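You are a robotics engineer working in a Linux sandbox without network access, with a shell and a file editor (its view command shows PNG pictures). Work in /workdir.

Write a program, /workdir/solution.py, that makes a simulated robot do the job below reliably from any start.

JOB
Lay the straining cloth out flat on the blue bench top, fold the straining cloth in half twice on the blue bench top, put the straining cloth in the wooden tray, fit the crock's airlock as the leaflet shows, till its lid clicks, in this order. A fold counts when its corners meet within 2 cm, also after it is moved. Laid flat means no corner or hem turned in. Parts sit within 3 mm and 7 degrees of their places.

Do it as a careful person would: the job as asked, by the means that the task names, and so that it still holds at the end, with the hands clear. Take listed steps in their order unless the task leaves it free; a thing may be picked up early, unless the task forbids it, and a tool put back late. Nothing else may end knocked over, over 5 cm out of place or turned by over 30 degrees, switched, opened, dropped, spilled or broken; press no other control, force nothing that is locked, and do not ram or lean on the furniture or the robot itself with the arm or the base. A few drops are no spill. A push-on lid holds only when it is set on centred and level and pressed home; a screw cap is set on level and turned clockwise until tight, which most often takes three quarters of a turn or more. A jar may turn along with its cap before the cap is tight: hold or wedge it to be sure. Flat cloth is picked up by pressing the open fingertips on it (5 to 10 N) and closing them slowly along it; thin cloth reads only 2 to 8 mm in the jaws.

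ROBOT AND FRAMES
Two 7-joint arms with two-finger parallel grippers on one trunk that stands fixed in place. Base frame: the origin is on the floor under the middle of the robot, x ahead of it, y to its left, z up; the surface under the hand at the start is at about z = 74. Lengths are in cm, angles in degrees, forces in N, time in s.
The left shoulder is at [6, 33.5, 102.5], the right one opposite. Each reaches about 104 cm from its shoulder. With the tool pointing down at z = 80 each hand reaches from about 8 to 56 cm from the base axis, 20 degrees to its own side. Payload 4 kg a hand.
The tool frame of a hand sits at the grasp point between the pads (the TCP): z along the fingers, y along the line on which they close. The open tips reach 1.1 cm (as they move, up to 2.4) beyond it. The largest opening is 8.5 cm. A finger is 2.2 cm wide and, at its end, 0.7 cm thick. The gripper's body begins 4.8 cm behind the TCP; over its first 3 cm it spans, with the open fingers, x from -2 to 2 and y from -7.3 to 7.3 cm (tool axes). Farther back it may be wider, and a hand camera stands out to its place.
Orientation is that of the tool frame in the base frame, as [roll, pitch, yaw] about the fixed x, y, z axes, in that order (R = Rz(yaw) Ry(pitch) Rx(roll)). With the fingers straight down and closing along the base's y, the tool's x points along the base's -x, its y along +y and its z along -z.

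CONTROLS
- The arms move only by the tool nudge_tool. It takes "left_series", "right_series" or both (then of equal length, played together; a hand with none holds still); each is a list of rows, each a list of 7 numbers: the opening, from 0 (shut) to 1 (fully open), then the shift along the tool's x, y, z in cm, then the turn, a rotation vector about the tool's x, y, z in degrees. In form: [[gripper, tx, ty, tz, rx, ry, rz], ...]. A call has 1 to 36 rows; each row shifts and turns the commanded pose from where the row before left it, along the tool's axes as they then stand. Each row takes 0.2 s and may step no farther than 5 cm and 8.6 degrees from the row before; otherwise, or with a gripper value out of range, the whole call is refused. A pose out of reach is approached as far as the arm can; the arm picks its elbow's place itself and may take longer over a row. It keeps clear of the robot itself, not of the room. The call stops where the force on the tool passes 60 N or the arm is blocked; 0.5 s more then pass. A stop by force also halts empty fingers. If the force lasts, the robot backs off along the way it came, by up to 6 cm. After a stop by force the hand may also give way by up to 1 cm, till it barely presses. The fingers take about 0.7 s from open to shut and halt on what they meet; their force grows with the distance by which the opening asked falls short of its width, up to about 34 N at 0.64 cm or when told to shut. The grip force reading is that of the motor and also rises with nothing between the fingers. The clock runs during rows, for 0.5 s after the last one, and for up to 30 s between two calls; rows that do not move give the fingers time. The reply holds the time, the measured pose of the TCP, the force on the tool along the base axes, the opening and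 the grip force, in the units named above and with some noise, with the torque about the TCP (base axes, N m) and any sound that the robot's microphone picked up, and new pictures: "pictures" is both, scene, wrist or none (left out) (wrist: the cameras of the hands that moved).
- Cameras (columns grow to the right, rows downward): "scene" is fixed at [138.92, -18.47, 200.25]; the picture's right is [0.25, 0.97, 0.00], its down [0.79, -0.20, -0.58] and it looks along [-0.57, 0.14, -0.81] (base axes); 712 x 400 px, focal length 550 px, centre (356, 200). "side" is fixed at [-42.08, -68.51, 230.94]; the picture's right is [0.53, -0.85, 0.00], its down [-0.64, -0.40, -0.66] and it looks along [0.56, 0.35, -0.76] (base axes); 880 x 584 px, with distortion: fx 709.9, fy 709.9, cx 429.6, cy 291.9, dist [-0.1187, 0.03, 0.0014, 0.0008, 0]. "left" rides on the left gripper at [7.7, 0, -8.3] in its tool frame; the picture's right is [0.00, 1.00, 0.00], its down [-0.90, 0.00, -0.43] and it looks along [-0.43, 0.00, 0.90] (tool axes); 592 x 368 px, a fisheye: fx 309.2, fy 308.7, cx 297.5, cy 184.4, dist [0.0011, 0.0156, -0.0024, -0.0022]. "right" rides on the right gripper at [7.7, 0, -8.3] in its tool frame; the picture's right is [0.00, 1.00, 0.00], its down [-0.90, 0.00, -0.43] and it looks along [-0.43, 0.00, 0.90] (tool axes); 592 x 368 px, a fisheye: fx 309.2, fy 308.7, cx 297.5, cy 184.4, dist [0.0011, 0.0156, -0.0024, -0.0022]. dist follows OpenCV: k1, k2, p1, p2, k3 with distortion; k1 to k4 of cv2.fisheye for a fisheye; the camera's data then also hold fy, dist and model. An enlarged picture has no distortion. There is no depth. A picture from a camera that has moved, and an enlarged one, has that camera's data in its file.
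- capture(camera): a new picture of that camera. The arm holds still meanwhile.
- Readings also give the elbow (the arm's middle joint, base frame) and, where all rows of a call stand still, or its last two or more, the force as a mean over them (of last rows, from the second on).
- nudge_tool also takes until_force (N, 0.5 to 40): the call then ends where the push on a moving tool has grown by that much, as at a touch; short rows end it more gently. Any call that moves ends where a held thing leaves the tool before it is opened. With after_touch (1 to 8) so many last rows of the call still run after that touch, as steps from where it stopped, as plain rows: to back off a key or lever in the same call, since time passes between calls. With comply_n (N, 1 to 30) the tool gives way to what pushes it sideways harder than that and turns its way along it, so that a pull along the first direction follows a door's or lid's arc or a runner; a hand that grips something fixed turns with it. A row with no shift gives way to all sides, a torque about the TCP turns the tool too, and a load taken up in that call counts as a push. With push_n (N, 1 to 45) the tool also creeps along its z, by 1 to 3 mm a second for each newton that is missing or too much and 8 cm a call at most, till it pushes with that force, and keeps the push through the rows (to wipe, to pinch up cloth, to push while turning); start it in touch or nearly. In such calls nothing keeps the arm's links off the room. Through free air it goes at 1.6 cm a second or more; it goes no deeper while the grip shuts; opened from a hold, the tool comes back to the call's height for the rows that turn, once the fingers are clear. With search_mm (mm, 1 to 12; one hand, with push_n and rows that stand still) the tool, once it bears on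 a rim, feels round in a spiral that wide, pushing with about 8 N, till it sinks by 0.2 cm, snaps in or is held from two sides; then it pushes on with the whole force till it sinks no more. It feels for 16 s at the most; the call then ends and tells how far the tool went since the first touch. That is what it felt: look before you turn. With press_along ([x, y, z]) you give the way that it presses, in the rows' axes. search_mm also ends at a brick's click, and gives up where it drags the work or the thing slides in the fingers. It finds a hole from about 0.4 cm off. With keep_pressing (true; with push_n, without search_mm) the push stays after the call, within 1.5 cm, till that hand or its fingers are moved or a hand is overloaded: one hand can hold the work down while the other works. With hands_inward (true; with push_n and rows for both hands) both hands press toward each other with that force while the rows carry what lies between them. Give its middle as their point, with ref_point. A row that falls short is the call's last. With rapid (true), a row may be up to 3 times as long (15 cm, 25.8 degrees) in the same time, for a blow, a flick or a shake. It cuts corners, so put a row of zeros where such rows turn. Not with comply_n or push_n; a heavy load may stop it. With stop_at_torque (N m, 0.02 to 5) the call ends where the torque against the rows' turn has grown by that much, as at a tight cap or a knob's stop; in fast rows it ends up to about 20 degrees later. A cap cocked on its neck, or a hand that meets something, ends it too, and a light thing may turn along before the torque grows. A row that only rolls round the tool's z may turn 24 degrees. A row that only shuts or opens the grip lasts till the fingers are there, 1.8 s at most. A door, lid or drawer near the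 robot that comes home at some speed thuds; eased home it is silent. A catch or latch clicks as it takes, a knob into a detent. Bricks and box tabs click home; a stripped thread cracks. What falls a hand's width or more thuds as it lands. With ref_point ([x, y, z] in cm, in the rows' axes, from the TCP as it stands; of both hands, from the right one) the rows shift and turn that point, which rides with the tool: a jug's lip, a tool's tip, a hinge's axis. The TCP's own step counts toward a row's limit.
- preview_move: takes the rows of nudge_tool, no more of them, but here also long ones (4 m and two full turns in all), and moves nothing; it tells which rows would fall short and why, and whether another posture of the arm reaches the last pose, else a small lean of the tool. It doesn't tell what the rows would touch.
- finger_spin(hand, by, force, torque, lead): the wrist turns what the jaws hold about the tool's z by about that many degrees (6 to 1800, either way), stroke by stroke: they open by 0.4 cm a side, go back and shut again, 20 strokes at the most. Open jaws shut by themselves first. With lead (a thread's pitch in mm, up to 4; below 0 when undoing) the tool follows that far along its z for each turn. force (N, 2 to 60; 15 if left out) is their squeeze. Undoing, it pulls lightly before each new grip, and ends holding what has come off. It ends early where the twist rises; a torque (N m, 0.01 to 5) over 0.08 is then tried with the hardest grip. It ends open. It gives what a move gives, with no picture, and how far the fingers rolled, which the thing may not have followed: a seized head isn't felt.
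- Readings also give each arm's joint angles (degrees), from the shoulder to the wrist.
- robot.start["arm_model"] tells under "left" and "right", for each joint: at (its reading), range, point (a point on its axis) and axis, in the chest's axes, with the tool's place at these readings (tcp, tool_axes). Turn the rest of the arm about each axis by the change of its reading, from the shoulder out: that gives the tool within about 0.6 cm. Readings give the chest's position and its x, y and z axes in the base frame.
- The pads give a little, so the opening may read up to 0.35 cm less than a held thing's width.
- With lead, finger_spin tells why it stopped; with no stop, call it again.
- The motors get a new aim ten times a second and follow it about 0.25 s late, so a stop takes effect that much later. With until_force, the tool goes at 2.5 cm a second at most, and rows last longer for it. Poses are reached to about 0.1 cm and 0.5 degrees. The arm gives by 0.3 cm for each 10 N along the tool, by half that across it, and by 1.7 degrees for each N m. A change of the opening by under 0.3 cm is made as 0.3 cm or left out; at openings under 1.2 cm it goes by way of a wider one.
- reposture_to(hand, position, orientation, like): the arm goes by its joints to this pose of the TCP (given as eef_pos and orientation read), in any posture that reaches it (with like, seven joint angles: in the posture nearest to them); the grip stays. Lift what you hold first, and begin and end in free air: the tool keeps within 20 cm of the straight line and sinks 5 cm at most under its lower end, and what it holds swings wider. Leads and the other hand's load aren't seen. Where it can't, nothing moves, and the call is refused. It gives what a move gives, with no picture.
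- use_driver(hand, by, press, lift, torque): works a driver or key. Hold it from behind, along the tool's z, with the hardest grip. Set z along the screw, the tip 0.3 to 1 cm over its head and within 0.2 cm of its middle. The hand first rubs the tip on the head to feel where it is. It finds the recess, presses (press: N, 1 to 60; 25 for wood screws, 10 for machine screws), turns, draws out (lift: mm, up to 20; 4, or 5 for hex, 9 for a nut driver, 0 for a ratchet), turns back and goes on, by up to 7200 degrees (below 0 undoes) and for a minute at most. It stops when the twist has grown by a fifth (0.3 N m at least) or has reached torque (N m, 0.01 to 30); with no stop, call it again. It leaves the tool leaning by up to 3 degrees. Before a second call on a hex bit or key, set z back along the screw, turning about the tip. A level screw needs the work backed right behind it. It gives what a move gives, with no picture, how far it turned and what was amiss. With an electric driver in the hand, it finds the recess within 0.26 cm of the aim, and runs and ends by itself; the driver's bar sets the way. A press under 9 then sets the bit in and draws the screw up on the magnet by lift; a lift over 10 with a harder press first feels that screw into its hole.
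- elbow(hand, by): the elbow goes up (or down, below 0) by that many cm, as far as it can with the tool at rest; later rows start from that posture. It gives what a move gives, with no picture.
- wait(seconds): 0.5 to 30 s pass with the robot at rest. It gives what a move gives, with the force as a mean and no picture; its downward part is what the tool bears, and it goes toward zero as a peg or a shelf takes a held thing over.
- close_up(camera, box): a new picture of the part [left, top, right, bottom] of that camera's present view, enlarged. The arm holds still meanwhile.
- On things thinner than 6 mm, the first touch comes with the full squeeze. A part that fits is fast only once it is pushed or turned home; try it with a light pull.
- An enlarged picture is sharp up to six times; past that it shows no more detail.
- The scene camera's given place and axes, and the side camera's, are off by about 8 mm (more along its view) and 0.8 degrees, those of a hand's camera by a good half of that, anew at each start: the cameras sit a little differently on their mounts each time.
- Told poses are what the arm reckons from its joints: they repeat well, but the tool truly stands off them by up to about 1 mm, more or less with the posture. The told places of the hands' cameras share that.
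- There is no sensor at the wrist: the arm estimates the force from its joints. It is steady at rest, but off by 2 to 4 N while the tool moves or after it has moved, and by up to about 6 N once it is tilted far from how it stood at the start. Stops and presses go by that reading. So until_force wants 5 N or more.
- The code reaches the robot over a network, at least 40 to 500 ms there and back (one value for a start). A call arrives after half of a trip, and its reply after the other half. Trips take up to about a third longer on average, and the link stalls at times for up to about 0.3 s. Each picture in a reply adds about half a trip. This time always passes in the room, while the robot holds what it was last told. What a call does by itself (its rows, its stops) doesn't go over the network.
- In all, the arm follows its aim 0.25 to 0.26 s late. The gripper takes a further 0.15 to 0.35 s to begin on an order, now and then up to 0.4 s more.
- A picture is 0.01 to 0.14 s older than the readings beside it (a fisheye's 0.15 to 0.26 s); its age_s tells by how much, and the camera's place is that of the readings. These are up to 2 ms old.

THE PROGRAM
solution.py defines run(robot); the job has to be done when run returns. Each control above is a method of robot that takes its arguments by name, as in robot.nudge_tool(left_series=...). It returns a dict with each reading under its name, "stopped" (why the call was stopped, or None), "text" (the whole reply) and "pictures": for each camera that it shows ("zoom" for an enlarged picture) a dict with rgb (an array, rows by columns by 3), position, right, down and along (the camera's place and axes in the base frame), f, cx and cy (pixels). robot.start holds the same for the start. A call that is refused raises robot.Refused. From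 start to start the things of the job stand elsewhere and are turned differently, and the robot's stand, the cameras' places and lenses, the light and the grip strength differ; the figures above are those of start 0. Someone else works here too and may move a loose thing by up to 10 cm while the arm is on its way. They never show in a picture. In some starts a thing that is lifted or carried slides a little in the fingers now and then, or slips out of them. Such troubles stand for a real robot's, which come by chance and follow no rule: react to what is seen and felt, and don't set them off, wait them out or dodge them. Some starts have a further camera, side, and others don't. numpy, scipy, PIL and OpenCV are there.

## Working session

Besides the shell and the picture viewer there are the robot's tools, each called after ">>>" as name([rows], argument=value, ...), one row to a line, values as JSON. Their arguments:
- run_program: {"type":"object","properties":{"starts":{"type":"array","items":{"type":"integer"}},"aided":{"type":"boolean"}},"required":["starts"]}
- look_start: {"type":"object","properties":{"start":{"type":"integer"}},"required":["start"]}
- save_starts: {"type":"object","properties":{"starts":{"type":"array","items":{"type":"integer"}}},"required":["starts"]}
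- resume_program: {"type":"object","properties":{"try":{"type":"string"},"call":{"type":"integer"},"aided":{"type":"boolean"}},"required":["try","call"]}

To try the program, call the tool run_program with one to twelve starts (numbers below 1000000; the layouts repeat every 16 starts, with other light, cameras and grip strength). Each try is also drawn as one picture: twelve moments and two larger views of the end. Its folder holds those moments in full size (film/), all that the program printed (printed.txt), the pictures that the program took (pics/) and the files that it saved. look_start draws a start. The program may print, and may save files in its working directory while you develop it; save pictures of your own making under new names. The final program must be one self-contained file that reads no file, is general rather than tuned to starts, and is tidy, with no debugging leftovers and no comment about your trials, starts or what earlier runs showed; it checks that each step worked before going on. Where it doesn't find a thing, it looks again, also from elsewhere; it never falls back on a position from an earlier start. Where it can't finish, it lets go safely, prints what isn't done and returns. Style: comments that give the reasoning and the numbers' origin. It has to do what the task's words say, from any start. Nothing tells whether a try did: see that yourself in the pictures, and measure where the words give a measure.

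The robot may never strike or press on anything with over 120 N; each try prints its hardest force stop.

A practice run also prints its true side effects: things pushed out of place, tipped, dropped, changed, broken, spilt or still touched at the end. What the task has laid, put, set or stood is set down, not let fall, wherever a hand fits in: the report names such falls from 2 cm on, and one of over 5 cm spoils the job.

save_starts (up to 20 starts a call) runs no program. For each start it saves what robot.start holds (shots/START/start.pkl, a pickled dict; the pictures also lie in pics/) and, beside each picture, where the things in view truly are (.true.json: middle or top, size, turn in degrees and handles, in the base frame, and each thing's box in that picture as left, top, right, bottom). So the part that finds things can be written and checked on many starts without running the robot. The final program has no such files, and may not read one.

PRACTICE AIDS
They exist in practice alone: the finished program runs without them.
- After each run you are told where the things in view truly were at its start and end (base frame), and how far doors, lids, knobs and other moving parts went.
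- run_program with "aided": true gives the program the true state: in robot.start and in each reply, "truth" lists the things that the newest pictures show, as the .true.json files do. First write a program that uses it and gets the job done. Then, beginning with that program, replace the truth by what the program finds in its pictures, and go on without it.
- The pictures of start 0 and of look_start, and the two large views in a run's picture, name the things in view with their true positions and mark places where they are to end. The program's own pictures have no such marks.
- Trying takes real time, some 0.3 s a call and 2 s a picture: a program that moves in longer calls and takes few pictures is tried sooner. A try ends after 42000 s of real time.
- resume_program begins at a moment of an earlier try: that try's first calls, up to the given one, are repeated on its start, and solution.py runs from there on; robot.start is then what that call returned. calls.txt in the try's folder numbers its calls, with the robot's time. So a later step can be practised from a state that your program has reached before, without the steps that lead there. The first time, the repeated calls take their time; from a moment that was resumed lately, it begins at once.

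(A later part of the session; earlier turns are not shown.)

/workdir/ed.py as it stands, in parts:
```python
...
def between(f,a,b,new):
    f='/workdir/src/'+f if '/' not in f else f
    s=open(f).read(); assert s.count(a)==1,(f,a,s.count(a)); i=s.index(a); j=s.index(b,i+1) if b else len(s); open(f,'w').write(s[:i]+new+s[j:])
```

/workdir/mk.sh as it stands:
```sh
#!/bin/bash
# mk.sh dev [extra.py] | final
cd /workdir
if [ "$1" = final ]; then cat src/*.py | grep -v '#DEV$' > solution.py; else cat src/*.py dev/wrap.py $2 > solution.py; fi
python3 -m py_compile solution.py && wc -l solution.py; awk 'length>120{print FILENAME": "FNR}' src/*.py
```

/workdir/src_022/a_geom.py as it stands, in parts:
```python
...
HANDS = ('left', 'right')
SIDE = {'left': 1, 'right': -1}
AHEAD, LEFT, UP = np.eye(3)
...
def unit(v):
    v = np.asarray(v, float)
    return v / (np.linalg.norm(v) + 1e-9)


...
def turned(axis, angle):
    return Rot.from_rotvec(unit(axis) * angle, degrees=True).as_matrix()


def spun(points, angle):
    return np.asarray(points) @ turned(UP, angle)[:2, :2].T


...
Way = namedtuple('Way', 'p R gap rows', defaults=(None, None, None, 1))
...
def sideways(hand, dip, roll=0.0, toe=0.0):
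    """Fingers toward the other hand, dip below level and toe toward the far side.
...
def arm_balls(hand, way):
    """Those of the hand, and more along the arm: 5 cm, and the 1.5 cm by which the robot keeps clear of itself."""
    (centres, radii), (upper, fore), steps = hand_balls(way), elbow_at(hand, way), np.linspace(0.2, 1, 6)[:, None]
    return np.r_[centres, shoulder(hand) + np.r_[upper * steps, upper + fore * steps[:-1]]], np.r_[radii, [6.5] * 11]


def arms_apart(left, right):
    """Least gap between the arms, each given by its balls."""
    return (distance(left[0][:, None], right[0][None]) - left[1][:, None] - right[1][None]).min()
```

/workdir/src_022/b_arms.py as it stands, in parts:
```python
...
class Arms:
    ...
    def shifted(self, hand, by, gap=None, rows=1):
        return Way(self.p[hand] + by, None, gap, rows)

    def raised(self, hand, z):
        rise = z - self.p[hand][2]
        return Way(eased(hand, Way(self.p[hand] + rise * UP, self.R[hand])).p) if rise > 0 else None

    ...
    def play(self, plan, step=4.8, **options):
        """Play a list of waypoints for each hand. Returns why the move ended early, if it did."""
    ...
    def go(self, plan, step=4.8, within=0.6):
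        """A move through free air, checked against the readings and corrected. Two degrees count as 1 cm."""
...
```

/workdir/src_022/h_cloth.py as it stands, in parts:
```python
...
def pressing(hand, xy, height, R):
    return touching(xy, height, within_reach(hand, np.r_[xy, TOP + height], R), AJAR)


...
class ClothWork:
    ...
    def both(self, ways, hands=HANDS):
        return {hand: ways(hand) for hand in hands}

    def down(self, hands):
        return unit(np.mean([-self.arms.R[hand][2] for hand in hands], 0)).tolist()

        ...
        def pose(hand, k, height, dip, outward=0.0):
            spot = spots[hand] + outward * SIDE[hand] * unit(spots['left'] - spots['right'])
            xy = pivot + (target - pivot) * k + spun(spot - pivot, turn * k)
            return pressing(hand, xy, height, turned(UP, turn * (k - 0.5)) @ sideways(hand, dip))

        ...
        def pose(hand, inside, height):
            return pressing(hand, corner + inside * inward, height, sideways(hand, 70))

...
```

```bash
cd /workdir; cat src/a_geom.py; cat src/b_arms.py
```

```text
"""Lay the straining cloth flat, fold it twice, put it in the tray, then fit the crock's airlock.

Everything is found with the two hand cameras. Lengths are in cm, angles in degrees, forces in N, all in the
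base frame. "Near" and "far" are as the robot sees them.
"""
import math
from collections import namedtuple

import cv2
import numpy as np
from scipy import ndimage as ndi
from scipy.cluster.hierarchy import fcluster, linkage
from scipy.optimize import least_squares, minimize
from scipy.spatial.transform import Rotation as Rot

HANDS = ('left', 'right')
SIDE = {'left': 1, 'right': -1}
AHEAD, LEFT, UP = np.eye(3)

# From the robot's description.
TOP = 74.0                              # the bench top
OPEN = 8.5                              # largest opening
TIP = 2.4                               # shut fingertips beyond the tool point
FINGER_HALF, FINGER_THICK = 1.1, 0.7
CAMERA = np.array([7.7, 0, -8.3])       # hand camera in the tool frame
CAMERA_TILT = 25.5                      # its axis against the fingers
# From the arm model: the wrist lies 31 cm behind the tool point, and the elbow's range keeps it between 24 and
# 73.5 cm from the shoulder. A few cm are kept in hand at either end.
WRIST, NEAREST, FARTHEST = 31.0, 29.0, 69.0
UPPER_ARM, FOREARM = 42.0, 31.4


class Trouble(Exception):
    """A step did not do what it should."""


# ------------------------------------------------------------------------------------------------ geometry

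def unit(v):
    v = np.asarray(v, float)
    return v / (np.linalg.norm(v) + 1e-9)


def distance(a, b):
    return np.linalg.norm(np.asarray(a) - np.asarray(b), axis=-1)


def heading(angle):
    return np.array([math.cos(math.radians(angle)), math.sin(math.radians(angle))])


def angle_of(v):
    return math.degrees(math.atan2(v[1], v[0]))


def wrap(angle, period=360):
    return (angle + period / 2) % period - period / 2


def across(v):
    """v turned a quarter to the left."""
    return np.array([-v[1], v[0]])


def turned(axis, angle):
    return Rot.from_rotvec(unit(axis) * angle, degrees=True).as_matrix()


def spun(points, angle):
    return np.asarray(points) @ turned(UP, angle)[:2, :2].T


def angle_between(R0, R1):
    return math.degrees(Rot.from_matrix(R0.T @ R1).magnitude())


def grid(reach, step):
    """Offsets that fill a square."""
    line = np.arange(-reach, reach + step / 2, step)
    return np.stack(np.meshgrid(line, line), -1).reshape(-1, 2)


# ---------------------------------------------------------------------------------------------- hand poses

# A waypoint: tool point, tool axes, opening and least number of rows. None keeps what there is.
Way = namedtuple('Way', 'p R gap rows', defaults=(None, None, None, 1))


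def shoulder(hand):
    return np.array([6, 33.5 * SIDE[hand], 102.5])


def downward(azimuth=0.0, lean=0.0):
    """Fingers down, the camera toward the azimuth, and the fingers leaning that way too."""
    return turned(UP, azimuth) @ turned(LEFT, -lean) @ np.diag([1.0, -1, -1])


def sideways(hand, dip, roll=0.0, toe=0.0):
    """Fingers toward the other hand, dip below level and toe toward the far side.

    At roll 0 the pads face up and down and the camera is on the far side; rolling to -180 takes it round
    underneath, the way that the edge of a cloth turns as it is folded away from the robot.
    """
    s = SIDE[hand]
    return turned(UP, s * toe) @ turned(AHEAD, s * (dip - 90)) @ downward(-s * roll)


def swing_and_roll(hand, R):
    """R as a swing of the fingers from straight down and a roll about them, which follows the last joint."""
    axis = np.cross(-UP, R[:, 2])
    swing = unit(axis) * math.degrees(math.atan2(np.linalg.norm(axis), -R[2, 2]))
    azimuth = angle_of(Rot.from_rotvec(-swing, degrees=True).apply(R[:, 0]))
    return np.r_[swing, wrap(-SIDE[hand] * azimuth + 22) - 22]


def from_swing_and_roll(hand, turn):
    return Rot.from_rotvec(turn[:3], degrees=True).as_matrix() @ downward(-SIDE[hand] * turn[3])


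def tip_length(gap):
    """The fingers move on a linkage: 2.4 cm beyond the tool point when shut, 1.1 when open."""
    return np.interp(gap, [0, 2.6, 4.24, 6.45, OPEN], [TIP, 2.38, 2.22, 1.79, 1.09])


def tip_at(tip, R, gap=None, rows=1):
    """The waypoint at which the fingers, when shut, end at tip."""
    return Way(np.asarray(tip, float) - TIP * R[:, 2], R, gap, rows)


def above(xy, height, R, gap=0.0):
    """The waypoint with the middle of the fingertips over xy and their lowest edge so high over the bench."""
    lowest = FINGER_HALF * abs(R[2, 0]) + (gap / 2 + FINGER_THICK) * abs(R[2, 1])
    return Way(np.r_[xy, TOP + height + lowest] - tip_length(gap) * R[:, 2], R, gap)


def touching(xy, height, R, gap=0.0):
    """As above, but with that end of leaning fingertips over xy which touches first."""
    return above(xy + R[:2, 0] * FINGER_HALF * np.clip(R[2, 0] / 0.1, -1, 1), height, R, gap)


def arm_at(hand, way):
    """From the shoulder to the wrist, and how far the upper arm leans from upright with the elbow at its highest."""
    reach = way.p - WRIST * way.R[:, 2] - shoulder(hand)
    span = np.linalg.norm(reach)
    return reach, math.acos(reach[2] / span) - math.acos(min(1, (UPPER_ARM ** 2 + span ** 2 - FOREARM ** 2)
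                                                             / (2 * UPPER_ARM * span)))


def elbow_at(hand, way):
    """From the shoulder to the elbow at its highest, and from there to the wrist."""
    reach, lean = arm_at(hand, way)
    upper = UPPER_ARM * (unit(reach * (1, 1, 0)) * math.sin(lean) + UP * math.cos(lean))
    return upper, reach - upper


def strain(hand, way):
    """By about how many cm the arm would have to stretch or fold too far, or bring the wrist in too near.

    The upper arm has to lean forward by 8 degrees: where it stands upright, the shoulder's joints line up and swing.
    """
    reach, lean = arm_at(hand, way)
    span = np.linalg.norm(reach)
    return max(0.0, span - FARTHEST, NEAREST - span, (math.radians(8) - lean) * UPPER_ARM)


def wrist_at(hand, way):
    """How far the wrist is bent and rolled. Its limits are 117 and 175 degrees."""
    x, y, z = unit(elbow_at(hand, way)[1]) @ way.R
    return math.degrees(math.acos(z)), abs(angle_of((x, y)))


def cramp(hand, way):
    """By how many degrees the wrist comes too near to its limits, or to being straight, where it flips."""
    bend, roll = wrist_at(hand, way)
    return max(0, bend - 100, 18 - bend) + max(0, roll - 140) * min(1, bend / 40)


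def dipped(hand, pose, dip):
    """pose(dip), or with the fingers as much steeper as the wrist needs."""
    return min((pose(dip + more) for more in range(0, 31, 3)), key=lambda way: max(110, wrist_at(hand, way)[0]))


def eased(hand, way):
    """The waypoint, moved level toward the shoulder or away from it as far as the arm needs."""
    inward = unit((shoulder(hand) - way.p + WRIST * way.R[:, 2]) * (1, 1, 0))
    return min((way._replace(p=way.p + inward * k) for k in sorted(range(-10, 25), key=abs)),
               key=lambda each: strain(hand, each))


def within_reach(hand, tip, R, toward=None):
    """R, with the fingers leaned away from the shoulder, or in a given direction, as little as reaches tip."""
    axis = np.cross(np.asarray(tip) - shoulder(hand) if toward is None else toward, UP)
    for lean in range(0, 57, 2):
        leaned = turned(axis, lean) @ R
        if distance(tip - (TIP + WRIST) * leaned[:, 2], shoulder(hand)) < FARTHEST:
            break
    return leaned


def hand_balls(way):
    """Centres and radii of balls that cover fingers, linkage, body, wrist and cameras."""
    gap = way.gap or 0.0
    tip = tip_length(gap)
    finger = [(gap / 2 + 0.3, tip - 0.8, 1.1), (gap / 2 + 0.6, tip - 2.5, 1.3), (gap / 2 + 1.3, tip - 4.5, 1.7),
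              (3.6 + gap * 0.2, -5.0, 2.0), (3.6 + gap * 0.2, -7.0, 2.1)]
    balls = np.array([(0, s * y, z, r) for s in (1, -1) for y, z, r in finger]
                     + [(0, 0, -9, 4.0), (0, 0, -13, 4.5), (0, 0, -18, 4.7), (0, 0, -24, 4.7), (0, 0, -30, 5.0),
                        (8.2, 0, -9.0, 2.6), (5.5, 2.5, -15.5, 2.6), (5.5, -2.5, -15.5, 2.6)])
    return way.p + balls[:, :3] @ way.R.T, balls[:, 3]


def clearance(way, posts):
    """Least gap between a hand and upright cylinders (x, y, radius, top)."""
    centres, radii = hand_balls(way)
    least = 99.0
    for x, y, radius, top in posts:
        beside, over = distance(centres[:, :2], (x, y)) - radius, centres[:, 2] - top
        gaps = np.where((beside > 0) & (over > 0), np.hypot(beside, over), np.maximum(beside, over))
        least = min(least, (gaps - radii).min())
    return least


def arm_balls(hand, way):
    """Those of the hand, and more along the arm: 5 cm, and the 1.5 cm by which the robot keeps clear of itself."""
    (centres, radii), (upper, fore), steps = hand_balls(way), elbow_at(hand, way), np.linspace(0.2, 1, 6)[:, None]
    return np.r_[centres, shoulder(hand) + np.r_[upper * steps, upper + fore * steps[:-1]]], np.r_[radii, [6.5] * 11]


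def arms_apart(left, right):
    """Least gap between the arms, each given by its balls."""
    return (distance(left[0][:, None], right[0][None]) - left[1][:, None] - right[1][None]).min()


# -------------------------------------------------------------------------------------------------- motion

class Arms:
    """Turns waypoints in the base frame into the rows of nudge_tool, and keeps track of what was commanded."""

    # Above the crock and out of the other hand's way.
    REST = {hand: Way(np.array([49.0, 31 * SIDE[hand], 102]), downward(), OPEN) for hand in HANDS}

    def __init__(self, robot):
        self.robot, self.last = robot, robot.start
        self.opening = {hand: min(OPEN, self.gap(hand)) for hand in HANDS}
        self.p, self.R, self.turn = {}, {}, {}
        for hand in HANDS:
            self.aim_from(hand, *self.pose(hand)[:2], roll=self.joints(hand)[6])

    def pose(self, hand):
        R = Rot.from_euler('xyz', self.last[hand + '_orientation'], degrees=True).as_matrix()
        return Way(np.array(self.last[hand + '_eef_pos'], float), R, self.gap(hand))

    def joints(self, hand):
        return np.array(self.last[hand + '_joint angles'], float)

    def gap(self, hand):
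        return self.last[hand + '_finger_gap']

    def tip(self, hand):
        return self.p[hand] + TIP * self.R[hand][:, 2]

    def aim_from(self, hand, p, R, roll=None):
        """Take p and R as the commanded pose, with the roll that is nearest to the one so far."""
        turn = swing_and_roll(hand, R)
        roll = self.turn[hand][3] if roll is None else roll
        turn[3] = roll + wrap(turn[3] - roll)
        self.p[hand], self.R[hand], self.turn[hand] = p, R, turn

    def shifted(self, hand, by, gap=None, rows=1):
        return Way(self.p[hand] + by, None, gap, rows)

    def raised(self, hand, z):
        rise = z - self.p[hand][2]
        return Way(eased(hand, Way(self.p[hand] + rise * UP, self.R[hand])).p) if rise > 0 else None

    def rows_to(self, ways, step):
        """Rows that take each hand straight to its waypoint, all hands arriving together."""
        ends, count = {}, 1
        for hand, way in ways.items():
            p = self.p[hand] if way.p is None else way.p
            turn = self.turn[hand] if way.R is None else swing_and_roll(hand, way.R)
            tenths = [from_swing_and_roll(hand, each) for each in np.linspace(self.turn[hand], turn, 11)]
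            angle = 10 * max(map(angle_between, tenths, tenths[1:]))        # a row may turn 8.6 degrees
            count = max(count, way.rows, math.ceil(distance(p, self.p[hand]) / step), math.ceil(angle / 8.3))
            ends[hand] = (p, turn)
        rows = {hand: [] for hand in ways}
        for hand, (p, turn) in ends.items():
            if ways[hand].gap is not None:
                self.opening[hand] = float(np.clip(ways[hand].gap, 0, OPEN))
            for each in np.linspace(self.turn[hand], turn, count + 1)[1:]:
                R = from_swing_and_roll(hand, each)
                rotation = Rot.from_matrix(self.R[hand].T @ R).as_rotvec(degrees=True)
                row = np.r_[self.opening[hand] / OPEN, self.R[hand].T @ (p - self.p[hand]) / count, rotation]
                rows[hand].append(row.tolist())
                self.R[hand] = R
            self.p[hand], self.turn[hand] = p, turn
        return rows

    def play(self, plan, step=4.8, **options):
        """Play a list of waypoints for each hand. Returns why the move ended early, if it did."""
        rows = {hand: [] for hand in plan}
        for ways in zip(*plan.values()):
            if any(ways):
                for hand, more in self.rows_to({hand: way or Way() for hand, way in zip(plan, ways)}, step).items():
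                    rows[hand] += more
        count = len(next(iter(rows.values())))
        if not count:
            return None
        size = math.ceil(count / math.ceil(count / 36))
        for first in range(0, count, size):
            series = {hand + '_series': rows[hand][first:first + size] for hand in plan}
            self.last = self.robot.nudge_tool(**series, **options)
            stopped = self.last['stopped'] or ('out of reach' if 'out of reach' in self.last['text'] else None)
            if stopped:
                break
        if stopped or 'push_n' in options:
            for hand in plan:
                p, R = self.pose(hand)[:2]
                # Along the tool the arm gives 0.3 cm for 10 N, and the pads a little more.
                give = 0.04 * (R[:, 2] @ self.last[hand + '_contact_force']) if 'push_n' in options else 0.0
                steady = angle_between(R, self.R[hand]) < 3
                self.aim_from(hand, p - give * R[:, 2], self.R[hand] if steady else R,
                              roll=None if steady else self.joints(hand)[6] - 40)
        return stopped

    def go(self, plan, step=4.8, within=0.6):
        """A move through free air, checked against the readings and corrected. Two degrees count as 1 cm."""
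        stopped = self.play(plan, step)
        aims = {hand: Way(self.p[hand], self.R[hand]) for hand in plan}
        for attempt in range(4):
            if stopped:
                raise Trouble('a move was stopped: ' + stopped[:80])
            errors = {hand: max(distance(self.pose(hand).p, aim.p), (angle_between(self.pose(hand).R, aim.R) - 1) / 2)
                      for hand, aim in aims.items()}
            off = [hand for hand in plan if errors[hand] > within]
            if not off:
                return
            if attempt == 3 or attempt and max(errors.values()) > 3:
                break
            if attempt:                                 # the first time, the arm may just be late
                for hand in off:
                    self.aim_from(hand, *self.pose(hand)[:2])
            stopped = self.play({hand: [aims[hand]] for hand in off}, min(step, 3))
        for hand in off:
            self.aim_from(hand, *self.pose(hand)[:2])
        if max(errors.values()) > 1.5:
            raise Trouble('the %s hand did not get where it should' % off[0])

    def lift_elbow(self, hand, beyond):
        """Elbows drift down and out, toward the wall, as the hands turn. The third joint tells how far."""
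        if abs(self.joints(hand)[2]) > beyond:
            try:
                self.last = self.robot.elbow(hand=hand, by=30)
            except self.robot.Refused:
                pass

    def go_warily(self, plan, step=4.8):
        """Where the left arm reaches across, a sinking elbow flips its wrist, so it is lifted at every waypoint."""
        for ways in zip(*plan.values()):
            self.go({hand: [way._replace(rows=5)] for hand, way in zip(plan, ways)}, step, 1.5)
            self.lift_elbow('left', 20)

    def flipped(self, hand):
        """Whether shoulder or wrist have gone over into a posture with less room."""
        q = self.joints(hand)
        return q[1] < 0 or q[5] < 0 or abs(q[2]) > 70

    def rest(self, hands=HANDS):
        """Up and back to the resting place, with the elbow up and the wrist bent down."""
        def way_home(hand):                             # a flipped arm would swing its elbow out on the way
            return [self.raised(hand, 98), None if self.flipped(hand) else self.REST[hand]]

        if self.play({hand: way_home(hand) for hand in hands}):
            for hand in hands:
                self.play({hand: way_home(hand)})
        for hand in hands:
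            rest = self.REST[hand]
            if self.flipped(hand) or distance(self.pose(hand).p, rest.p) > 3:
                orientation = Rot.from_matrix(rest.R).as_euler('xyz', degrees=True).tolist()
                self.last = self.robot.reposture_to(hand=hand, position=rest.p.tolist(), orientation=orientation,
                                                    like=[0, 20, 0, 85, 0, 75, 0])
                self.aim_from(hand, *self.pose(hand)[:2], roll=0)
            self.lift_elbow(hand, 35)

    def squeeze(self, hands):
        """On thin cloth the fingers often halt with a weak grip; easing them and shutting again gives the full one."""
        for _ in range(3):
            weak = [hand for hand in hands if self.last[hand + '_gripper_force'] < 18]
            if weak:
                self.play({hand: [Way(gap=max(0.33, self.gap(hand) + 0.08), rows=3), Way(gap=0, rows=3)]
                           for hand in weak})
```

```bash
cd /workdir; cat dev/r0.py dev/r1.py dev/r2.py; cat rr.sh; cat dev/wrap.py
```

```text
def _site(robot):
    site = Site(robot); site.bench = Bench(42.040362, -68.000145, 57.599855)
    site.tray = Tray(np.array([96.0, -55.2]), 0.0, np.array([26.7, 25.7]))
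    site.things = {k: np.array(v) for k, v in {'crock': [69.05, 12.24], 'ring': [67.75, 36.01], 'lid': [62.75, 27.09], 'block': [50.55, 35.92], 'bung': [49.95, 48.84], 'cup': [50.16, 23.96], 'float': [67.91, 42.22]}.items()}
    site.cloth_y = -25.6
    return site
def _eyes(s, arms): s.arms = arms; s.error = {hand: np.zeros(6) for hand in HANDS}; s.plain = {hand: [] for hand in HANDS}
Eyes.__init__ = _eyes
def peek(tag):
    _P.capture(camera='scene'); print('PEEK', tag, _cloth())
FOLDED = Outline(np.array([[58.1, -8.3], [58.0, -43.0], [77.4, -42.8], [77.5, -8.4]]), 0.0, np.array([19.5, 34.4]), None, np.zeros(4), 0)
def _run(robot):
    print(list(robot.start), list(robot.start.get('pictures') or []))
    site = _site(robot); work = ClothWork(site); peek('start')
    work.quarter_turn(FOLDED, lambda size: None)
def slide(self, spots, pivot, target, turn):
    arms = self.arms
    def pose(hand, k, height, dip, outward=0.0):
        spot = spots[hand] + outward * SIDE[hand] * unit(spots['left'] - spots['right'])
        xy = pivot + (target - pivot) * k + spun(spot - pivot, turn * k)
        return pressing(hand, xy, height, turned(UP, turn * (k - 0.5)) @ sideways(hand, dip))
    dip = max((80, 70, 60), key=lambda dip: min(4, arms_apart(*(arm_balls(hand, pose(hand, 1, 0, dip)) for hand in HANDS))))
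    arms.go(self.both(lambda hand: [arms.raised(hand, 95)] + [pose(hand, 0, z, dip) for z in (20, 3)]))
    arms.play(self.both(lambda hand: [pose(hand, 0, 0.7, dip)]), 1.1)
    outward, steps = 1.2 / math.tan(math.radians(dip)), np.linspace(0, 1, int(abs(turn) / E['deg']) + 2)
    ways = self.both(lambda hand: [pose(hand, k, 0.7, dip, outward)._replace(rows=1 if k else 8) for k in steps])
    cuts = [0] + [int(c * len(steps)) or 1 for c in E.get('cuts', [])] + [None]
    for a, b in zip(cuts, cuts[1:]):
        arms.play(self.both(lambda hand: (ways[hand] + [Way()])[a:b]), E['step'], push_n=E['push'], press_along=self.down(HANDS))
    apart = unit(arms.p['left'] - arms.p['right'])
    arms.play(self.both(lambda hand: [arms.shifted(hand, 1.5 * UP), arms.shifted(hand, 6 * UP + 2 * SIDE[hand] * apart)]))
ClothWork.slide = slide
def _run(robot):
    site = _site(robot); work = ClothWork(site); peek('start'); print(E)
    work.quarter_turn(FOLDED, lambda size: None)
#!/bin/bash
cd /workdir; (cat dev/r0.py $1; echo "E = dict($2)") > /tmp/r.py; ./mk.sh dev /tmp/r.py; date


# ================================================================= development wrapper
import pickle, traceback, sys as _sys, time as _time, builtins as _b
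np.set_printoptions(precision=2, suppress=True, linewidth=220)
_LOG = open('log.txt', 'w'); _REC = []; _P = None
def print(*a, **k):
    _b.print(*a, file=_LOG, **k); _LOG.flush()
def _where():
    f = _sys._getframe(2); names = []
    while f and f.f_code.co_name != 'run':
        if f.f_code.co_name not in ('play', 'go', 'go_warily', 'aim', 'call', '<lambda>', '_run'): names.append(f.f_code.co_name)
        f = f.f_back
    return '<'.join(names[:3])
class Proxy:
    def __init__(s, robot):
        s.r, s.start, s.Refused, s.n, s.T, s.t = robot, robot.start, robot.Refused, 0, {}, 0
        s.truth(robot.start); s.last = robot.start
    def truth(s, r):
        s.now = {t['name'] + ('_top' if 'top' in t else ''): t for t in r.pop('truth', [])}; s.T.update(s.now)
    def __getattr__(s, name):
        def call(**k):
            s.n += 1; w = _where()
            if name == 'close_up' and 'see_cloth' in w and s.last['time'] > CLOTH_CAP: raise TimeoutError('cloth cap')
            if s.last['time'] > CAP: raise TimeoutError('cap')
            try: r = getattr(s.r, name)(**k)
            except s.r.Refused as e:
                print('  #%d %s %s REFUSED %s' % (s.n, name, w, str(e)[:300])); raise
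            if r.get('pictures'):
                s.truth(r); _REC.append(dict(n=s.n, where=w, pictures=r['pictures'], truth=s.now, pose={h: (s.last[h + '_eef_pos'], s.last[h + '_orientation'], s.last[h + '_finger_gap']) for h in HANDS}))
                pickle.dump(_REC[-1], open('rec%03d.pkl' % s.n, 'wb')); _REC.pop()
                print('  #%d %s %s' % (s.n, name, w))
            elif 'left_eef_pos' in r:
                if 'truth' in r: s.truth(r); print('     NOW', _cloth())
                s.last = r; hs = [h for h in HANDS if h + '_series' in k or k.get('hand') == h]
                extra = [l[:230] for l in r['text'].split('\n') if l and not l.startswith(('left_', 'right_', 'time', 'chest', 'left joints', 'right joints', 'stops so far'))]
                print('  #%d t%.1f %s' % (s.n, r['time'], w), *['%s p%s F%s g%.2f/%d J%s' % (h[0], np.round(r[h + '_eef_pos'], 1).tolist(), np.round(r[h + '_contact_force']).astype(int).tolist(), r[h + '_finger_gap'], r[h + '_gripper_force'], np.round(r[h + '_joint angles']).astype(int).tolist()) for h in hs], *extra, sep=' | ')
            return r
        return call
def _cloth():
    t = _P.now.get('straining cloth')
    return 'TRUE %s top %s open %s' % (t['own_corners'], t['top_z'], t['lies_open']) if t else 'no truth'
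def peek(tag):
    if not PEEK: return
    cam = 'side' if 'side' in _P.start['pictures'] else 'scene'
    t = _P.T.get('straining cloth'); d = _P.start['pictures'][cam]; box = None
    if t and tag in ('down', 'half', 'free', 'hung', 'pinned', 'faced', 'pulled'):
        c = np.mean([_P.last[h + '_eef_pos'] for h in HANDS], 0) + ((5, 0, -4) if tag in ('faced', 'hung', 'pulled') else (-7, 0, -2))
        r = distance(*[_P.last[h + '_eef_pos'] for h in HANDS]) / 2 + 11
        q = (c - d['position']) @ np.c_[d['right'], d['down'], d['along']]; u = np.array([d['cx'], d['cy']]) + d['f'] * q[:2] / q[2]; w = d['f'] * r / q[2]
        size = np.array(d['rgb'].shape[1::-1]); lo = np.clip(u - w, 0, size - 40); box = np.r_[lo, np.clip(u + w, lo + 40, size)].astype(int).tolist()
    if box: _P.close_up(camera=cam, box=box)
    else: _P.capture(camera=cam)
    print('PEEK', tag, _cloth())
def wrists(tag):
    if not PEEK or _sys._getframe(2).f_code.co_name == 'face_pass': return
    for h in HANDS: _P.capture(camera=h)
    print('WRIST', tag, _cloth())
def note(cloth, outline):
    print('SEEN', cloth and 'open %.2f' % cloth.open, outline and 'angle %.1f size %s gaps %s sides %s spill %.1f corners %s' % (outline.angle, outline.size, outline.gaps.round(1), (sides_of(outline) - np.tile(outline.size[::-1], 2)).round(1), outline.spill, outline.corners.round(1).tolist()), '\n    ', _cloth())
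    if cloth is not None and _P.n:
        P = cloth.plan; im = P.rgb.copy(); px = lambda p: tuple(((p - P.origin) * P.density).astype(int)[::-1].tolist())
        for p in cloth.rim[::4]: cv2.circle(im, px(p), 1, (0, 0, 0), -1)
        for k in range(4 if outline else 0): cv2.line(im, px(outline.corners[k]), px(outline.corners[k - 1]), (0, 255, 0), 1)
        cv2.imwrite('c%03d.jpg' % _P.n, im[::-1, ::-1, ::-1])
FORCE = False
def force_restart(work):
    global FORCE
    if not FORCE: return
    FORCE = False; cloth = work.site.see_cloth_in_tray(); print('FORCED', _cloth())
    work.reshuffle(cloth); peek('out')
    raise Trouble('forced')
def note_round(guess, circle, free):
    near = sorted((t for t in _P.now.values() if 'foot_top_z' in t), key=lambda t: distance(np.r_[t['centre'][:2], t['foot_top_z'][1]], guess))[:1]
    print('ROUND guess', np.array(guess), 'got', circle.centre, 'axis', circle.axis, '%.2f' % circle.support, free and ('free', free.centre, round(float(free.support), 2)), [(t['name'], t['centre'], t['foot_top_z'], t['tilt']) for t in near])
_run, _cloth_job = run, put_cloth_away
def put_cloth_away(site, to_do):
    try:
        if DO_CLOTH: _cloth_job(site, to_do)
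    except Exception:
        print('CLOTH FAILED', traceback.format_exc())
    print('CLOTH END', _P.last['time'], to_do, _P.T.get('straining cloth'))
def run(robot):
    global _P
    _P = Proxy(robot)
    try: _run(_P)
    except Exception: print('CRASH', traceback.format_exc())
    print('END', _P.last['time'])
PEEK = DO_CLOTH = True

CLOTH_CAP, CAP = 700, 900
```

```bash
cd /workdir; cat > /tmp/e1.py <<'EOF'
from ed import *
between('h_cloth.py', "        def pose(hand, k, height, dip, outward=0.0):", "        self.site.cloth_y += target[1] - pivot[1]", '''        def pose(hand, k, height, dip):
            xy = pivot + (target - pivot) * k + spun(spots[hand] - pivot, turn * k)
            return pressing(hand, xy, height, turned(UP, turn * (k - 0.5)) @ sideways(hand, dip))

        dip = max((80, 70, 60),
                  key=lambda dip: min(4, arms_apart(*(arm_balls(hand, pose(hand, 1, 0, dip)) for hand in HANDS))))
        arms.go(self.both(lambda hand: [arms.raised(hand, 95)] + [pose(hand, 0, z, dip) for z in (20, 3)]))
        # Both hands can only press along their fingers, and sinking that way pushes up a ridge between them. So they
        # first go straight down by as much as arms and pads give.
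        arms.play(self.both(lambda hand: [pose(hand, 0, -0.6, dip)]), 1.1)
        steps = np.linspace(0, 1, int(abs(turn) / 5) + 2)
        ways = self.both(lambda hand: [pose(hand, k, -0.6, dip)._replace(rows=1 if k else 5) for k in steps])
        # In motion the force reads up to 6 N high, and it takes about 8 N for lower layers to come along.
        stopped = arms.play(self.both(lambda hand: ways[hand] + [Way()]), 1.5, push_n=14, press_along=self.down(HANDS))
        apart = unit(arms.p['left'] - arms.p['right'])      # only once the fingers are well over any bend
        arms.play(self.both(lambda hand: [arms.shifted(hand, 2 * UP), arms.shifted(hand, 5 * UP),
                                          arms.shifted(hand, 8 * UP + 2 * SIDE[hand] * apart)]))
''')
EOF
python3 /tmp/e1.py; sed -n '/def slide(self/,/def quarter_turn/p' src/h_cloth.py; cat ed.py; cat t40.py
```

```text
    def slide(self, spots, pivot, target, turn):
        """Press the cloth at two spots, and move it so that pivot goes to target."""
        arms = self.arms

        def pose(hand, k, height, dip):
            xy = pivot + (target - pivot) * k + spun(spots[hand] - pivot, turn * k)
            return pressing(hand, xy, height, turned(UP, turn * (k - 0.5)) @ sideways(hand, dip))

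        dip = max((80, 70, 60),
                  key=lambda dip: min(4, arms_apart(*(arm_balls(hand, pose(hand, 1, 0, dip)) for hand in HANDS))))
        arms.go(self.both(lambda hand: [arms.raised(hand, 95)] + [pose(hand, 0, z, dip) for z in (20, 3)]))
        # Both hands can only press along their fingers, and sinking that way pushes up a ridge between them. So they
        # first go straight down by as much as arms and pads give.
        arms.play(self.both(lambda hand: [pose(hand, 0, -0.6, dip)]), 1.1)
        steps = np.linspace(0, 1, int(abs(turn) / 5) + 2)
        ways = self.both(lambda hand: [pose(hand, k, -0.6, dip)._replace(rows=1 if k else 5) for k in steps])
        # In motion the force reads up to 6 N high, and it takes about 8 N for lower layers to come along.
        stopped = arms.play(self.both(lambda hand: ways[hand] + [Way()]), 1.5, push_n=14, press_along=self.down(HANDS))
        apart = unit(arms.p['left'] - arms.p['right'])      # only once the fingers are well over any bend
        arms.play(self.both(lambda hand: [arms.shifted(hand, 2 * UP), arms.shifted(hand, 5 * UP),
                                          arms.shifted(hand, 8 * UP + 2 * SIDE[hand] * apart)]))
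        self.site.cloth_y += target[1] - pivot[1]
        peek('slid')  #DEV
        if stopped:
            raise Trouble('sliding the cloth was stopped')

    def quarter_turn(self, outline, see):
def sub(f,a,b):
    f='/workdir/src/'+f if '/' not in f else f
    s=open(f).read(); assert s.count(a)==1,(f,a,s.count(a)); open(f,'w').write(s.replace(a,b))
def between(f,a,b,new):
    f='/workdir/src/'+f if '/' not in f else f
    s=open(f).read(); assert s.count(a)==1,(f,a,s.count(a)); i=s.index(a); j=s.index(b,i+1) if b else len(s); open(f,'w').write(s[:i]+new+s[j:])
import re,sys,ast,glob,numpy as np
f=sorted(glob.glob('runs/*_start14/log.txt'))[-1] if len(sys.argv)<2 else 'runs/%s_start14/log.txt'%sys.argv[1]; print(f)
for l in open(f):
    m=re.search(r'TRUE (\[\[.*?\]\])',l)
    if m:
        C=np.array(ast.literal_eval(m.group(1))); u=C[3,:2]-C[2,:2]; u/=np.linalg.norm(u); v=np.array([u[1],-u[0]])
        print('   top-bottom (fwd, left, up): L %.1f %.1f %.1f  R %.1f %.1f %.1f  len %.1f ang %.0f'%(*[x for a,b in((0,3),(1,2)) for x in ((C[a]-C[b])[:2]@v,(C[a]-C[b])[:2]@u,(C[a]-C[b])[2])],np.linalg.norm(C[3]-C[2]),np.degrees(np.arctan2(*u[::-1]))))
    else: print(re.sub(r' J\[.*?\]','',l.rstrip())[:200])
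```

```bash
cd /workdir; grep -E " slide<" runs/022_start14/log.txt | sed -E 's/ J\[[^]]*\]//g' | cut -c1-210 | head -50; ./rr.sh dev/r1.py ""
```

```text
  #52 t112.5 slide<slide_near_side<at_edge | l p[57.5, -17.4, 79.5] F[0, -1, 0] g1.44/0 | r p[64.3, -40.0, 79.6] F[1, 0, 0] g1.48/0
  #53 t113.8 slide<slide_near_side<at_edge | l p[57.5, -17.4, 77.2] F[1, -1, 1] g1.44/0 | r p[64.3, -40.0, 77.2] F[2, 0, 1] g1.48/0
  #54 t119.2 slide<slide_near_side<at_edge | l p[47.3, -17.4, 76.4] F[3, 0, 8] g1.57/0 | r p[46.8, -40.9, 76.4] F[5, 0, 7] g1.44/2
  #55 t121.3 slide<slide_near_side<at_edge | l p[47.0, -15.2, 81.7] F[1, -1, 0] g1.44/0 | r p[46.3, -42.9, 81.9] F[1, -1, 0] g1.60/0
  #102 t223.1 slide<slide_near_side<at_edge | l p[54.5, -12.0, 79.6] F[1, -1, 0] g1.48/0 | r p[54.7, -38.4, 79.6] F[2, 0, -1] g1.57/0
  #103 t224.3 slide<slide_near_side<at_edge | l p[54.5, -12.1, 77.2] F[1, -2, 1] g1.48/0 | r p[54.7, -38.4, 77.3] F[1, -1, 1] g1.57/0
  #104 t228.0 slide<slide_near_side<at_edge | l p[46.8, -12.1, 76.6] F[3, 0, 6] g1.51/0 | r p[46.8, -38.5, 76.4] F[6, 1, 7] g1.44/0
  #105 t229.7 slide<slide_near_side<at_edge | l p[46.4, -10.1, 82.1] F[0, -1, 0] g1.48/0 | r p[46.4, -40.5, 82.0] F[3, -1, -1] g1.60/0
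  #136 t291.7 slide<slide_near_side<at_edge | l p[49.9, -12.6, 79.8] F[0, -1, 1] g1.51/0 | r p[50.7, -38.4, 79.6] F[2, 0, -1] g1.48/0
  #137 t292.9 slide<slide_near_side<at_edge | l p[49.8, -12.5, 77.3] F[2, -1, 1] g1.51/0 | r p[50.6, -38.4, 77.2] F[2, -1, 0] g1.48/0
  #138 t295.9 slide<slide_near_side<at_edge | l p[46.7, -12.7, 76.6] F[4, 0, 6] g1.57/0 | r p[46.8, -38.7, 76.5] F[2, -3, 7] g1.57/0
  #139 t297.3 slide<slide_near_side<at_edge | l p[46.5, -10.7, 82.2] F[0, -1, 0] g1.51/0 | r p[46.6, -40.7, 82.2] F[2, 2, 0] g1.48/0
  #176 t358.3 slide<quarter_turn<fold_twice | l p[63.9, -12.9, 79.8] F[2, -2, 0] g1.48/0 | r p[71.4, -38.6, 79.7] F[2, -2, -1] g1.48/0
  #177 t359.6 slide<quarter_turn<fold_twice | l p[63.9, -12.9, 77.5] F[0, -2, 1] g1.48/0 | r p[71.4, -38.7, 77.5] F[2, -2, 1] g1.48/0
  #178 t366.7 slide<quarter_turn<fold_twice | l p[48.2, -28.6, 76.4] F[2, 1, 2] g1.57/0 | r p[75.8, -18.6, 76.6] F[2, -1, 3] g1.48/0
  #179 t368.1 slide<quarter_turn<fold_twice | l p[46.2, -29.4, 82.2] F[1, -2, 0] g1.48/0 | r p[77.7, -18.0, 82.1] F[1, 0, 0] g1.40/0
  #183 t378.8 slide<slide_near_side<at_edge | l p[51.9, -17.9, 79.8] F[0, -3, 0] g1.48/0 | r p[50.8, -30.2, 79.5] F[2, 1, 0] g1.51/0
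  #184 t380.8 slide<slide_near_side<at_edge | l p[51.8, -17.8, 77.4] F[2, -2, 0] g1.48/0 | r p[50.7, -30.1, 77.3] F[2, -1, -1] g1.51/0
  #185 t384.5 slide<slide_near_side<at_edge | l p[47.0, -18.2, 76.4] F[2, -1, 5] g1.60/0 | r p[45.4, -30.3, 76.2] F[5, 0, 7] g1.51/1
  #186 t385.7 slide<slide_near_side<at_edge | l p[47.0, -16.1, 82.1] F[0, -2, 0] g1.48/0 | r p[44.9, -32.3, 81.7] F[2, 0, -2] g1.37/0
  #228 t454.2 slide<quarter_turn<put_in_tray | l p[69.6, -19.4, 79.5] F[0, -1, 0] g1.48/0 | r p[58.8, -29.9, 79.5] F[1, 2, 0] g1.51/0
  #229 t455.5 slide<quarter_turn<put_in_tray | l p[69.6, -19.3, 77.3] F[2, -2, 0] g1.48/0 | r p[58.8, -29.9, 77.1] F[2, -1, 0] g1.51/0
  #230 t462.0 slide<quarter_turn<put_in_tray | l p[49.5, -16.9, 76.7] F[4, 0, 6] g1.31/0 | r p[60.1, -27.8, 76.6] F[1, -1, 8] g1.51/0
  #231 t463.8 slide<quarter_turn<put_in_tray | l p[47.9, -15.3, 82.2] F[1, -2, -1] g1.57/0 | r p[61.3, -29.1, 81.9] F[3, 1, 0] g1.40/0
  #235 t474.9 slide<slide_near_side<at_edge | l p[50.1, -17.6, 79.5] F[2, -2, -1] g1.51/0 | r p[50.6, -27.6, 79.5] F[1, -1, -1] g1.44/0
  #236 t476.1 slide<slide_near_side<at_edge | l p[50.2, -17.7, 77.3] F[2, -1, 0] g1.51/0 | r p[50.6, -27.6, 77.2] F[0, 0, 0] g1.44/0
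  #237 t480.3 slide<slide_near_side<at_edge | l p[45.6, -18.0, 76.3] F[1, -1, 5] g1.60/0 | r p[45.8, -27.6, 76.1] F[2, -2, 4] g1.60/0
  #238 t481.5 slide<slide_near_side<at_edge | l p[45.5, -15.9, 82.0] F[1, -3, -2] g1.48/0 | r p[45.7, -29.6, 81.8] F[2, -2, 0] g1.44/0
2184 solution.py
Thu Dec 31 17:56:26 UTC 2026
```

>>> resume_program(try="022_start14", call=174, aided=true)

```text
start 14: the program ran to its end; ended at 369 s after 6 calls; force stops 0; side effects: none; picture: runs/028_start14/film.png
truly, at the start (base frame, cm): straining cloth middle [58.0, -6.4, 76.0], its own corners [[55.2, 2.0, 74.1], [47.2, -4.5, 74.3], [55.0, -16.2, 74.1], [63.0, -7.8, 80.3]], 24% lying open; blue bench top top [77.0, -4.9, 74.0], turned -90.0 degrees; wooden tray top [70.7, -47.9, 74.4], turned -100.0 degrees; cider crock middle [68.7, 12.4, 81.6], turned 54.0 degrees; green neck ring middle [67.8, 36.2, 74.5], turned -94.0 degrees; rubber bung middle [49.8, 49.2, 75.4], turned -130.0 degrees; airlock cup middle [50.2, 23.8, 77.5], turned -27.0 degrees; yellow float middle [68.2, 42.7, 76.0], turned 22.0 degrees; red airlock lid middle [62.8, 27.1, 75.1], turned 17.0 degrees; drilled block middle [50.5, 36.1, 75.5], turned -90.0 degrees
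truly, at the end (base frame, cm): straining cloth middle [62.3, -23.4, 74.2], its own corners [[45.5, -15.2, 74.9], [78.8, -13.0, 74.7], [79.0, -12.6, 74.1], [45.3, -15.4, 74.1]], 49% lying open; blue bench top top [77.0, -4.9, 74.0], turned -90.0 degrees; wooden tray top [97.2, -55.6, 74.4], turned -90.0 degrees; cider crock middle [68.7, 12.4, 81.6], turned 54.0 degrees; green neck ring middle [67.8, 36.2, 74.5], turned -94.0 degrees; rubber bung middle [49.8, 49.2, 75.4], turned -130.0 degrees; airlock cup middle [50.2, 23.8, 77.5], turned -27.0 degrees; yellow float middle [68.2, 42.7, 76.0], turned 22.0 degrees; red airlock lid middle [62.8, 27.1, 75.1], turned 17.0 degrees; wooden tray middle [97.2, -55.6, 75.7], turned -90.0 degrees
```

```bash
cd /workdir; python3 t40.py
```

```text
runs/028_start14/log.txt
['stopped', 'text', 'time', 'left_eef_pos', 'left_orientation', 'left_contact_force', 'left_ft_torque', 'left_finger_gap', 'left_gripper_force', 'left_joint angles', 'left_elbow', 'right_eef_pos', 'ri
  #1 capture peek
   top-bottom (fwd, left, up): L 0.3 -0.1 0.7  R -0.3 0.2 0.6  len 34.5 ang 90
   top-bottom (fwd, left, up): L 0.3 -0.1 0.7  R -0.3 0.2 0.6  len 34.5 ang 90
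  #2 t359.5 slide<quarter_turn | l p[64.0, -12.8, 79.9] F[1, -2, -1] g1.48/0 | r p[71.6, -38.6, 79.8] F[2, -2, 0] g1.48/0
   top-bottom (fwd, left, up): L 0.4 -0.1 0.7  R -0.4 0.2 0.5  len 34.4 ang 91
  #3 t360.9 slide<quarter_turn | l p[64.3, -12.9, 76.9] F[1, -1, 6] g1.51/0 | r p[71.6, -38.7, 76.7] F[1, -1, 7] g1.51/0
   top-bottom (fwd, left, up): L 0.2 -0.2 0.8  R -0.4 0.2 0.4  len 33.7 ang -176
  #4 t366.8 slide<quarter_turn | l p[49.3, -28.3, 76.0] F[2, 2, 5] g1.51/0 | r p[75.6, -19.3, 76.5] F[2, -2, 8] g1.31/0
   top-bottom (fwd, left, up): L 0.2 -0.2 0.8  R -0.4 0.2 0.6  len 33.8 ang -175
  #5 t368.7 slide<quarter_turn | l p[47.0, -29.1, 83.3] F[2, -1, -1] g1.40/0 | r p[77.2, -18.4, 83.5] F[0, -1, 0] g1.51/0
  #6 capture peek<slide<quarter_turn
   top-bottom (fwd, left, up): L 0.2 -0.2 0.8  R -0.4 0.2 0.6  len 33.8 ang -175
END 368.7
```

```bash
cd /workdir; python3 t37.py 022 2 7 12 9 14 5 4 51 1 6 15 8; grep -h MISSES runs/022_start*/log.txt
```

```text
  2 L [ 0.1 -0.5  0.2] R [ 0.0 -0.1  0.3] farerr [-0.1  0.0] [-0.3  0.3] 0.5 MISSES [0.65 0.97 0.33 0.87] [0.45 0.71]
  7 L [ 0.3 -0.1  0.1] R [ 0.0  0.3  0.2] farerr [ 0.4  0.1] [ 0.1  0.3] 0.4 MISSES [0.29 0.95 0.33 1.14] [0.36 0.07]
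 12 L [-0.6  0.5  0.1] R [ 0.5 -0.9  0.3] farerr [-0.3  0.4] [ 0.0  0.2] 1.1 MISSES [0.44 1.26 0.58 1.37] [0.24 0.45]
  9 L [-0.3 -0.1  0.3] R [ 0.0  0.3  0.2] farerr [-0.3  0.4] [-0.0  0.2] 0.4 MISSES [0.55 1.45 0.39 0.92] [0.68 0.2 ]
 14 L [ 0.3 -0.1  0.7] R [-0.3 -0.2  0.6] farerr [ 0.6 -0.1] [ 0.0  0.2] 0.8 MISSES [0.28 0.86 0.06 0.94] [0.51 0.14]
  5 L [-0.3  0.0  1.0] R [-0.8  0.6  0.6] farerr [ 0.0  0.1] [-0.3  0.4] 1.2 MISSES [0.6  0.07 0.39 0.46] [0.51 0.46]
  4 L [-0.2 -0.1  0.2] R [ 0.3 -0.5  0.0] farerr [-0.1  0.1] [ 0.1  0.1] 0.6 MISSES [0.29 1.04 0.46 0.84] [0.28 0.22]
 51 L [-0.2  0.0  0.6] R [-0.1 -0.1  0.2] farerr [-0.2  0.4] [ 0.1  0.2] 0.6 MISSES [0.46 0.98 0.14 0.32] [0.5  0.39]
  1 L [ 0.4 -0.6  0.1] R [ 0.0  0.2  0.3] farerr [ 0.3  0.3] [ 0.3  0.1] 0.7 MISSES [0.17 0.92 0.36 1.04] [0.06 0.28]
  6 L [ 0.3 -0.1  0.1] R [-0.1 -0.3  0.2] farerr [ 0.5 -0.0] [-0.3  0.2] 0.4 MISSES [0.54 0.75 0.23 1.14] [0.27 0.46]
 15 L [ 1.1 -0.1  0.1] R [ 1.7  0.1  0.0] farerr [-0.1  0.4] [-0.8  0.1] 1.7 MISSES [0.19 1.2  0.26 1.08] [1.19 2.31]
 15 L [ 0.8 -0.1  0.0] R [ 0.7 -0.2  0.2] farerr [-1.4  0.3] [ 0.0  0.1] 0.8 MISSES [0.28 1.11 0.46 0.06] [2.24 0.68]
  8 L [ 0.1 -0.2  0.2] R [-0.2 -0.3  0.2] farerr [ 0.6 -0.1] [-0.2 -0.6] 0.4 MISSES [0.41 0.64 0.18 0.74] [0.81 0.58]
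[ 0.14 -0.12  0.28  0.13 -0.08  0.25  0.00  0.17 -0.10  0.14]
[ 0.45  0.25  0.29  0.57  0.38  0.17  0.53  0.18  0.27  0.24]
MISSES [0.17 0.92 0.36 1.04] [0.06 0.28]
MISSES [-0.    0.45] [0.33]
MISSES [0.44 1.26 0.58 1.37] [0.24 0.45]
MISSES [-0.32 -0.1 ] [0.33]
MISSES [0.28 0.86 0.06 0.94] [0.51 0.14]
MISSES [0.01 0.12] [0.54]
MISSES [0.19 1.2  0.26 1.08] [1.19 2.31]
MISSES [0.28 1.11 0.46 0.06] [2.24 0.68]
MISSES [0.65 0.97 0.33 0.87] [0.45 0.71]
MISSES [-0.33 -0.17] [0.35]
MISSES [0.29 1.04 0.46 0.84] [0.28 0.22]
MISSES [0.5  0.31] [1.08]
MISSES [0.6  0.07 0.39 0.46] [0.51 0.46]
MISSES [-0.04  0.48] [0.72]
MISSES [0.46 0.98 0.14 0.32] [0.5  0.39]
MISSES [0.09 0.61] [0.46]
MISSES [0.54 0.75 0.23 1.14] [0.27 0.46]
MISSES [-0.33  0.44] [0.32]
MISSES [0.29 0.95 0.33 1.14] [0.36 0.07]
MISSES [0.26 1.01] [0.38]
MISSES [0.41 0.64 0.18 0.74] [0.81 0.58]
MISSES [ 0.31 -0.36] [0.62]
MISSES [0.55 1.45 0.39 0.92] [0.68 0.2 ]
MISSES [0.09 0.75] [0.28]
```

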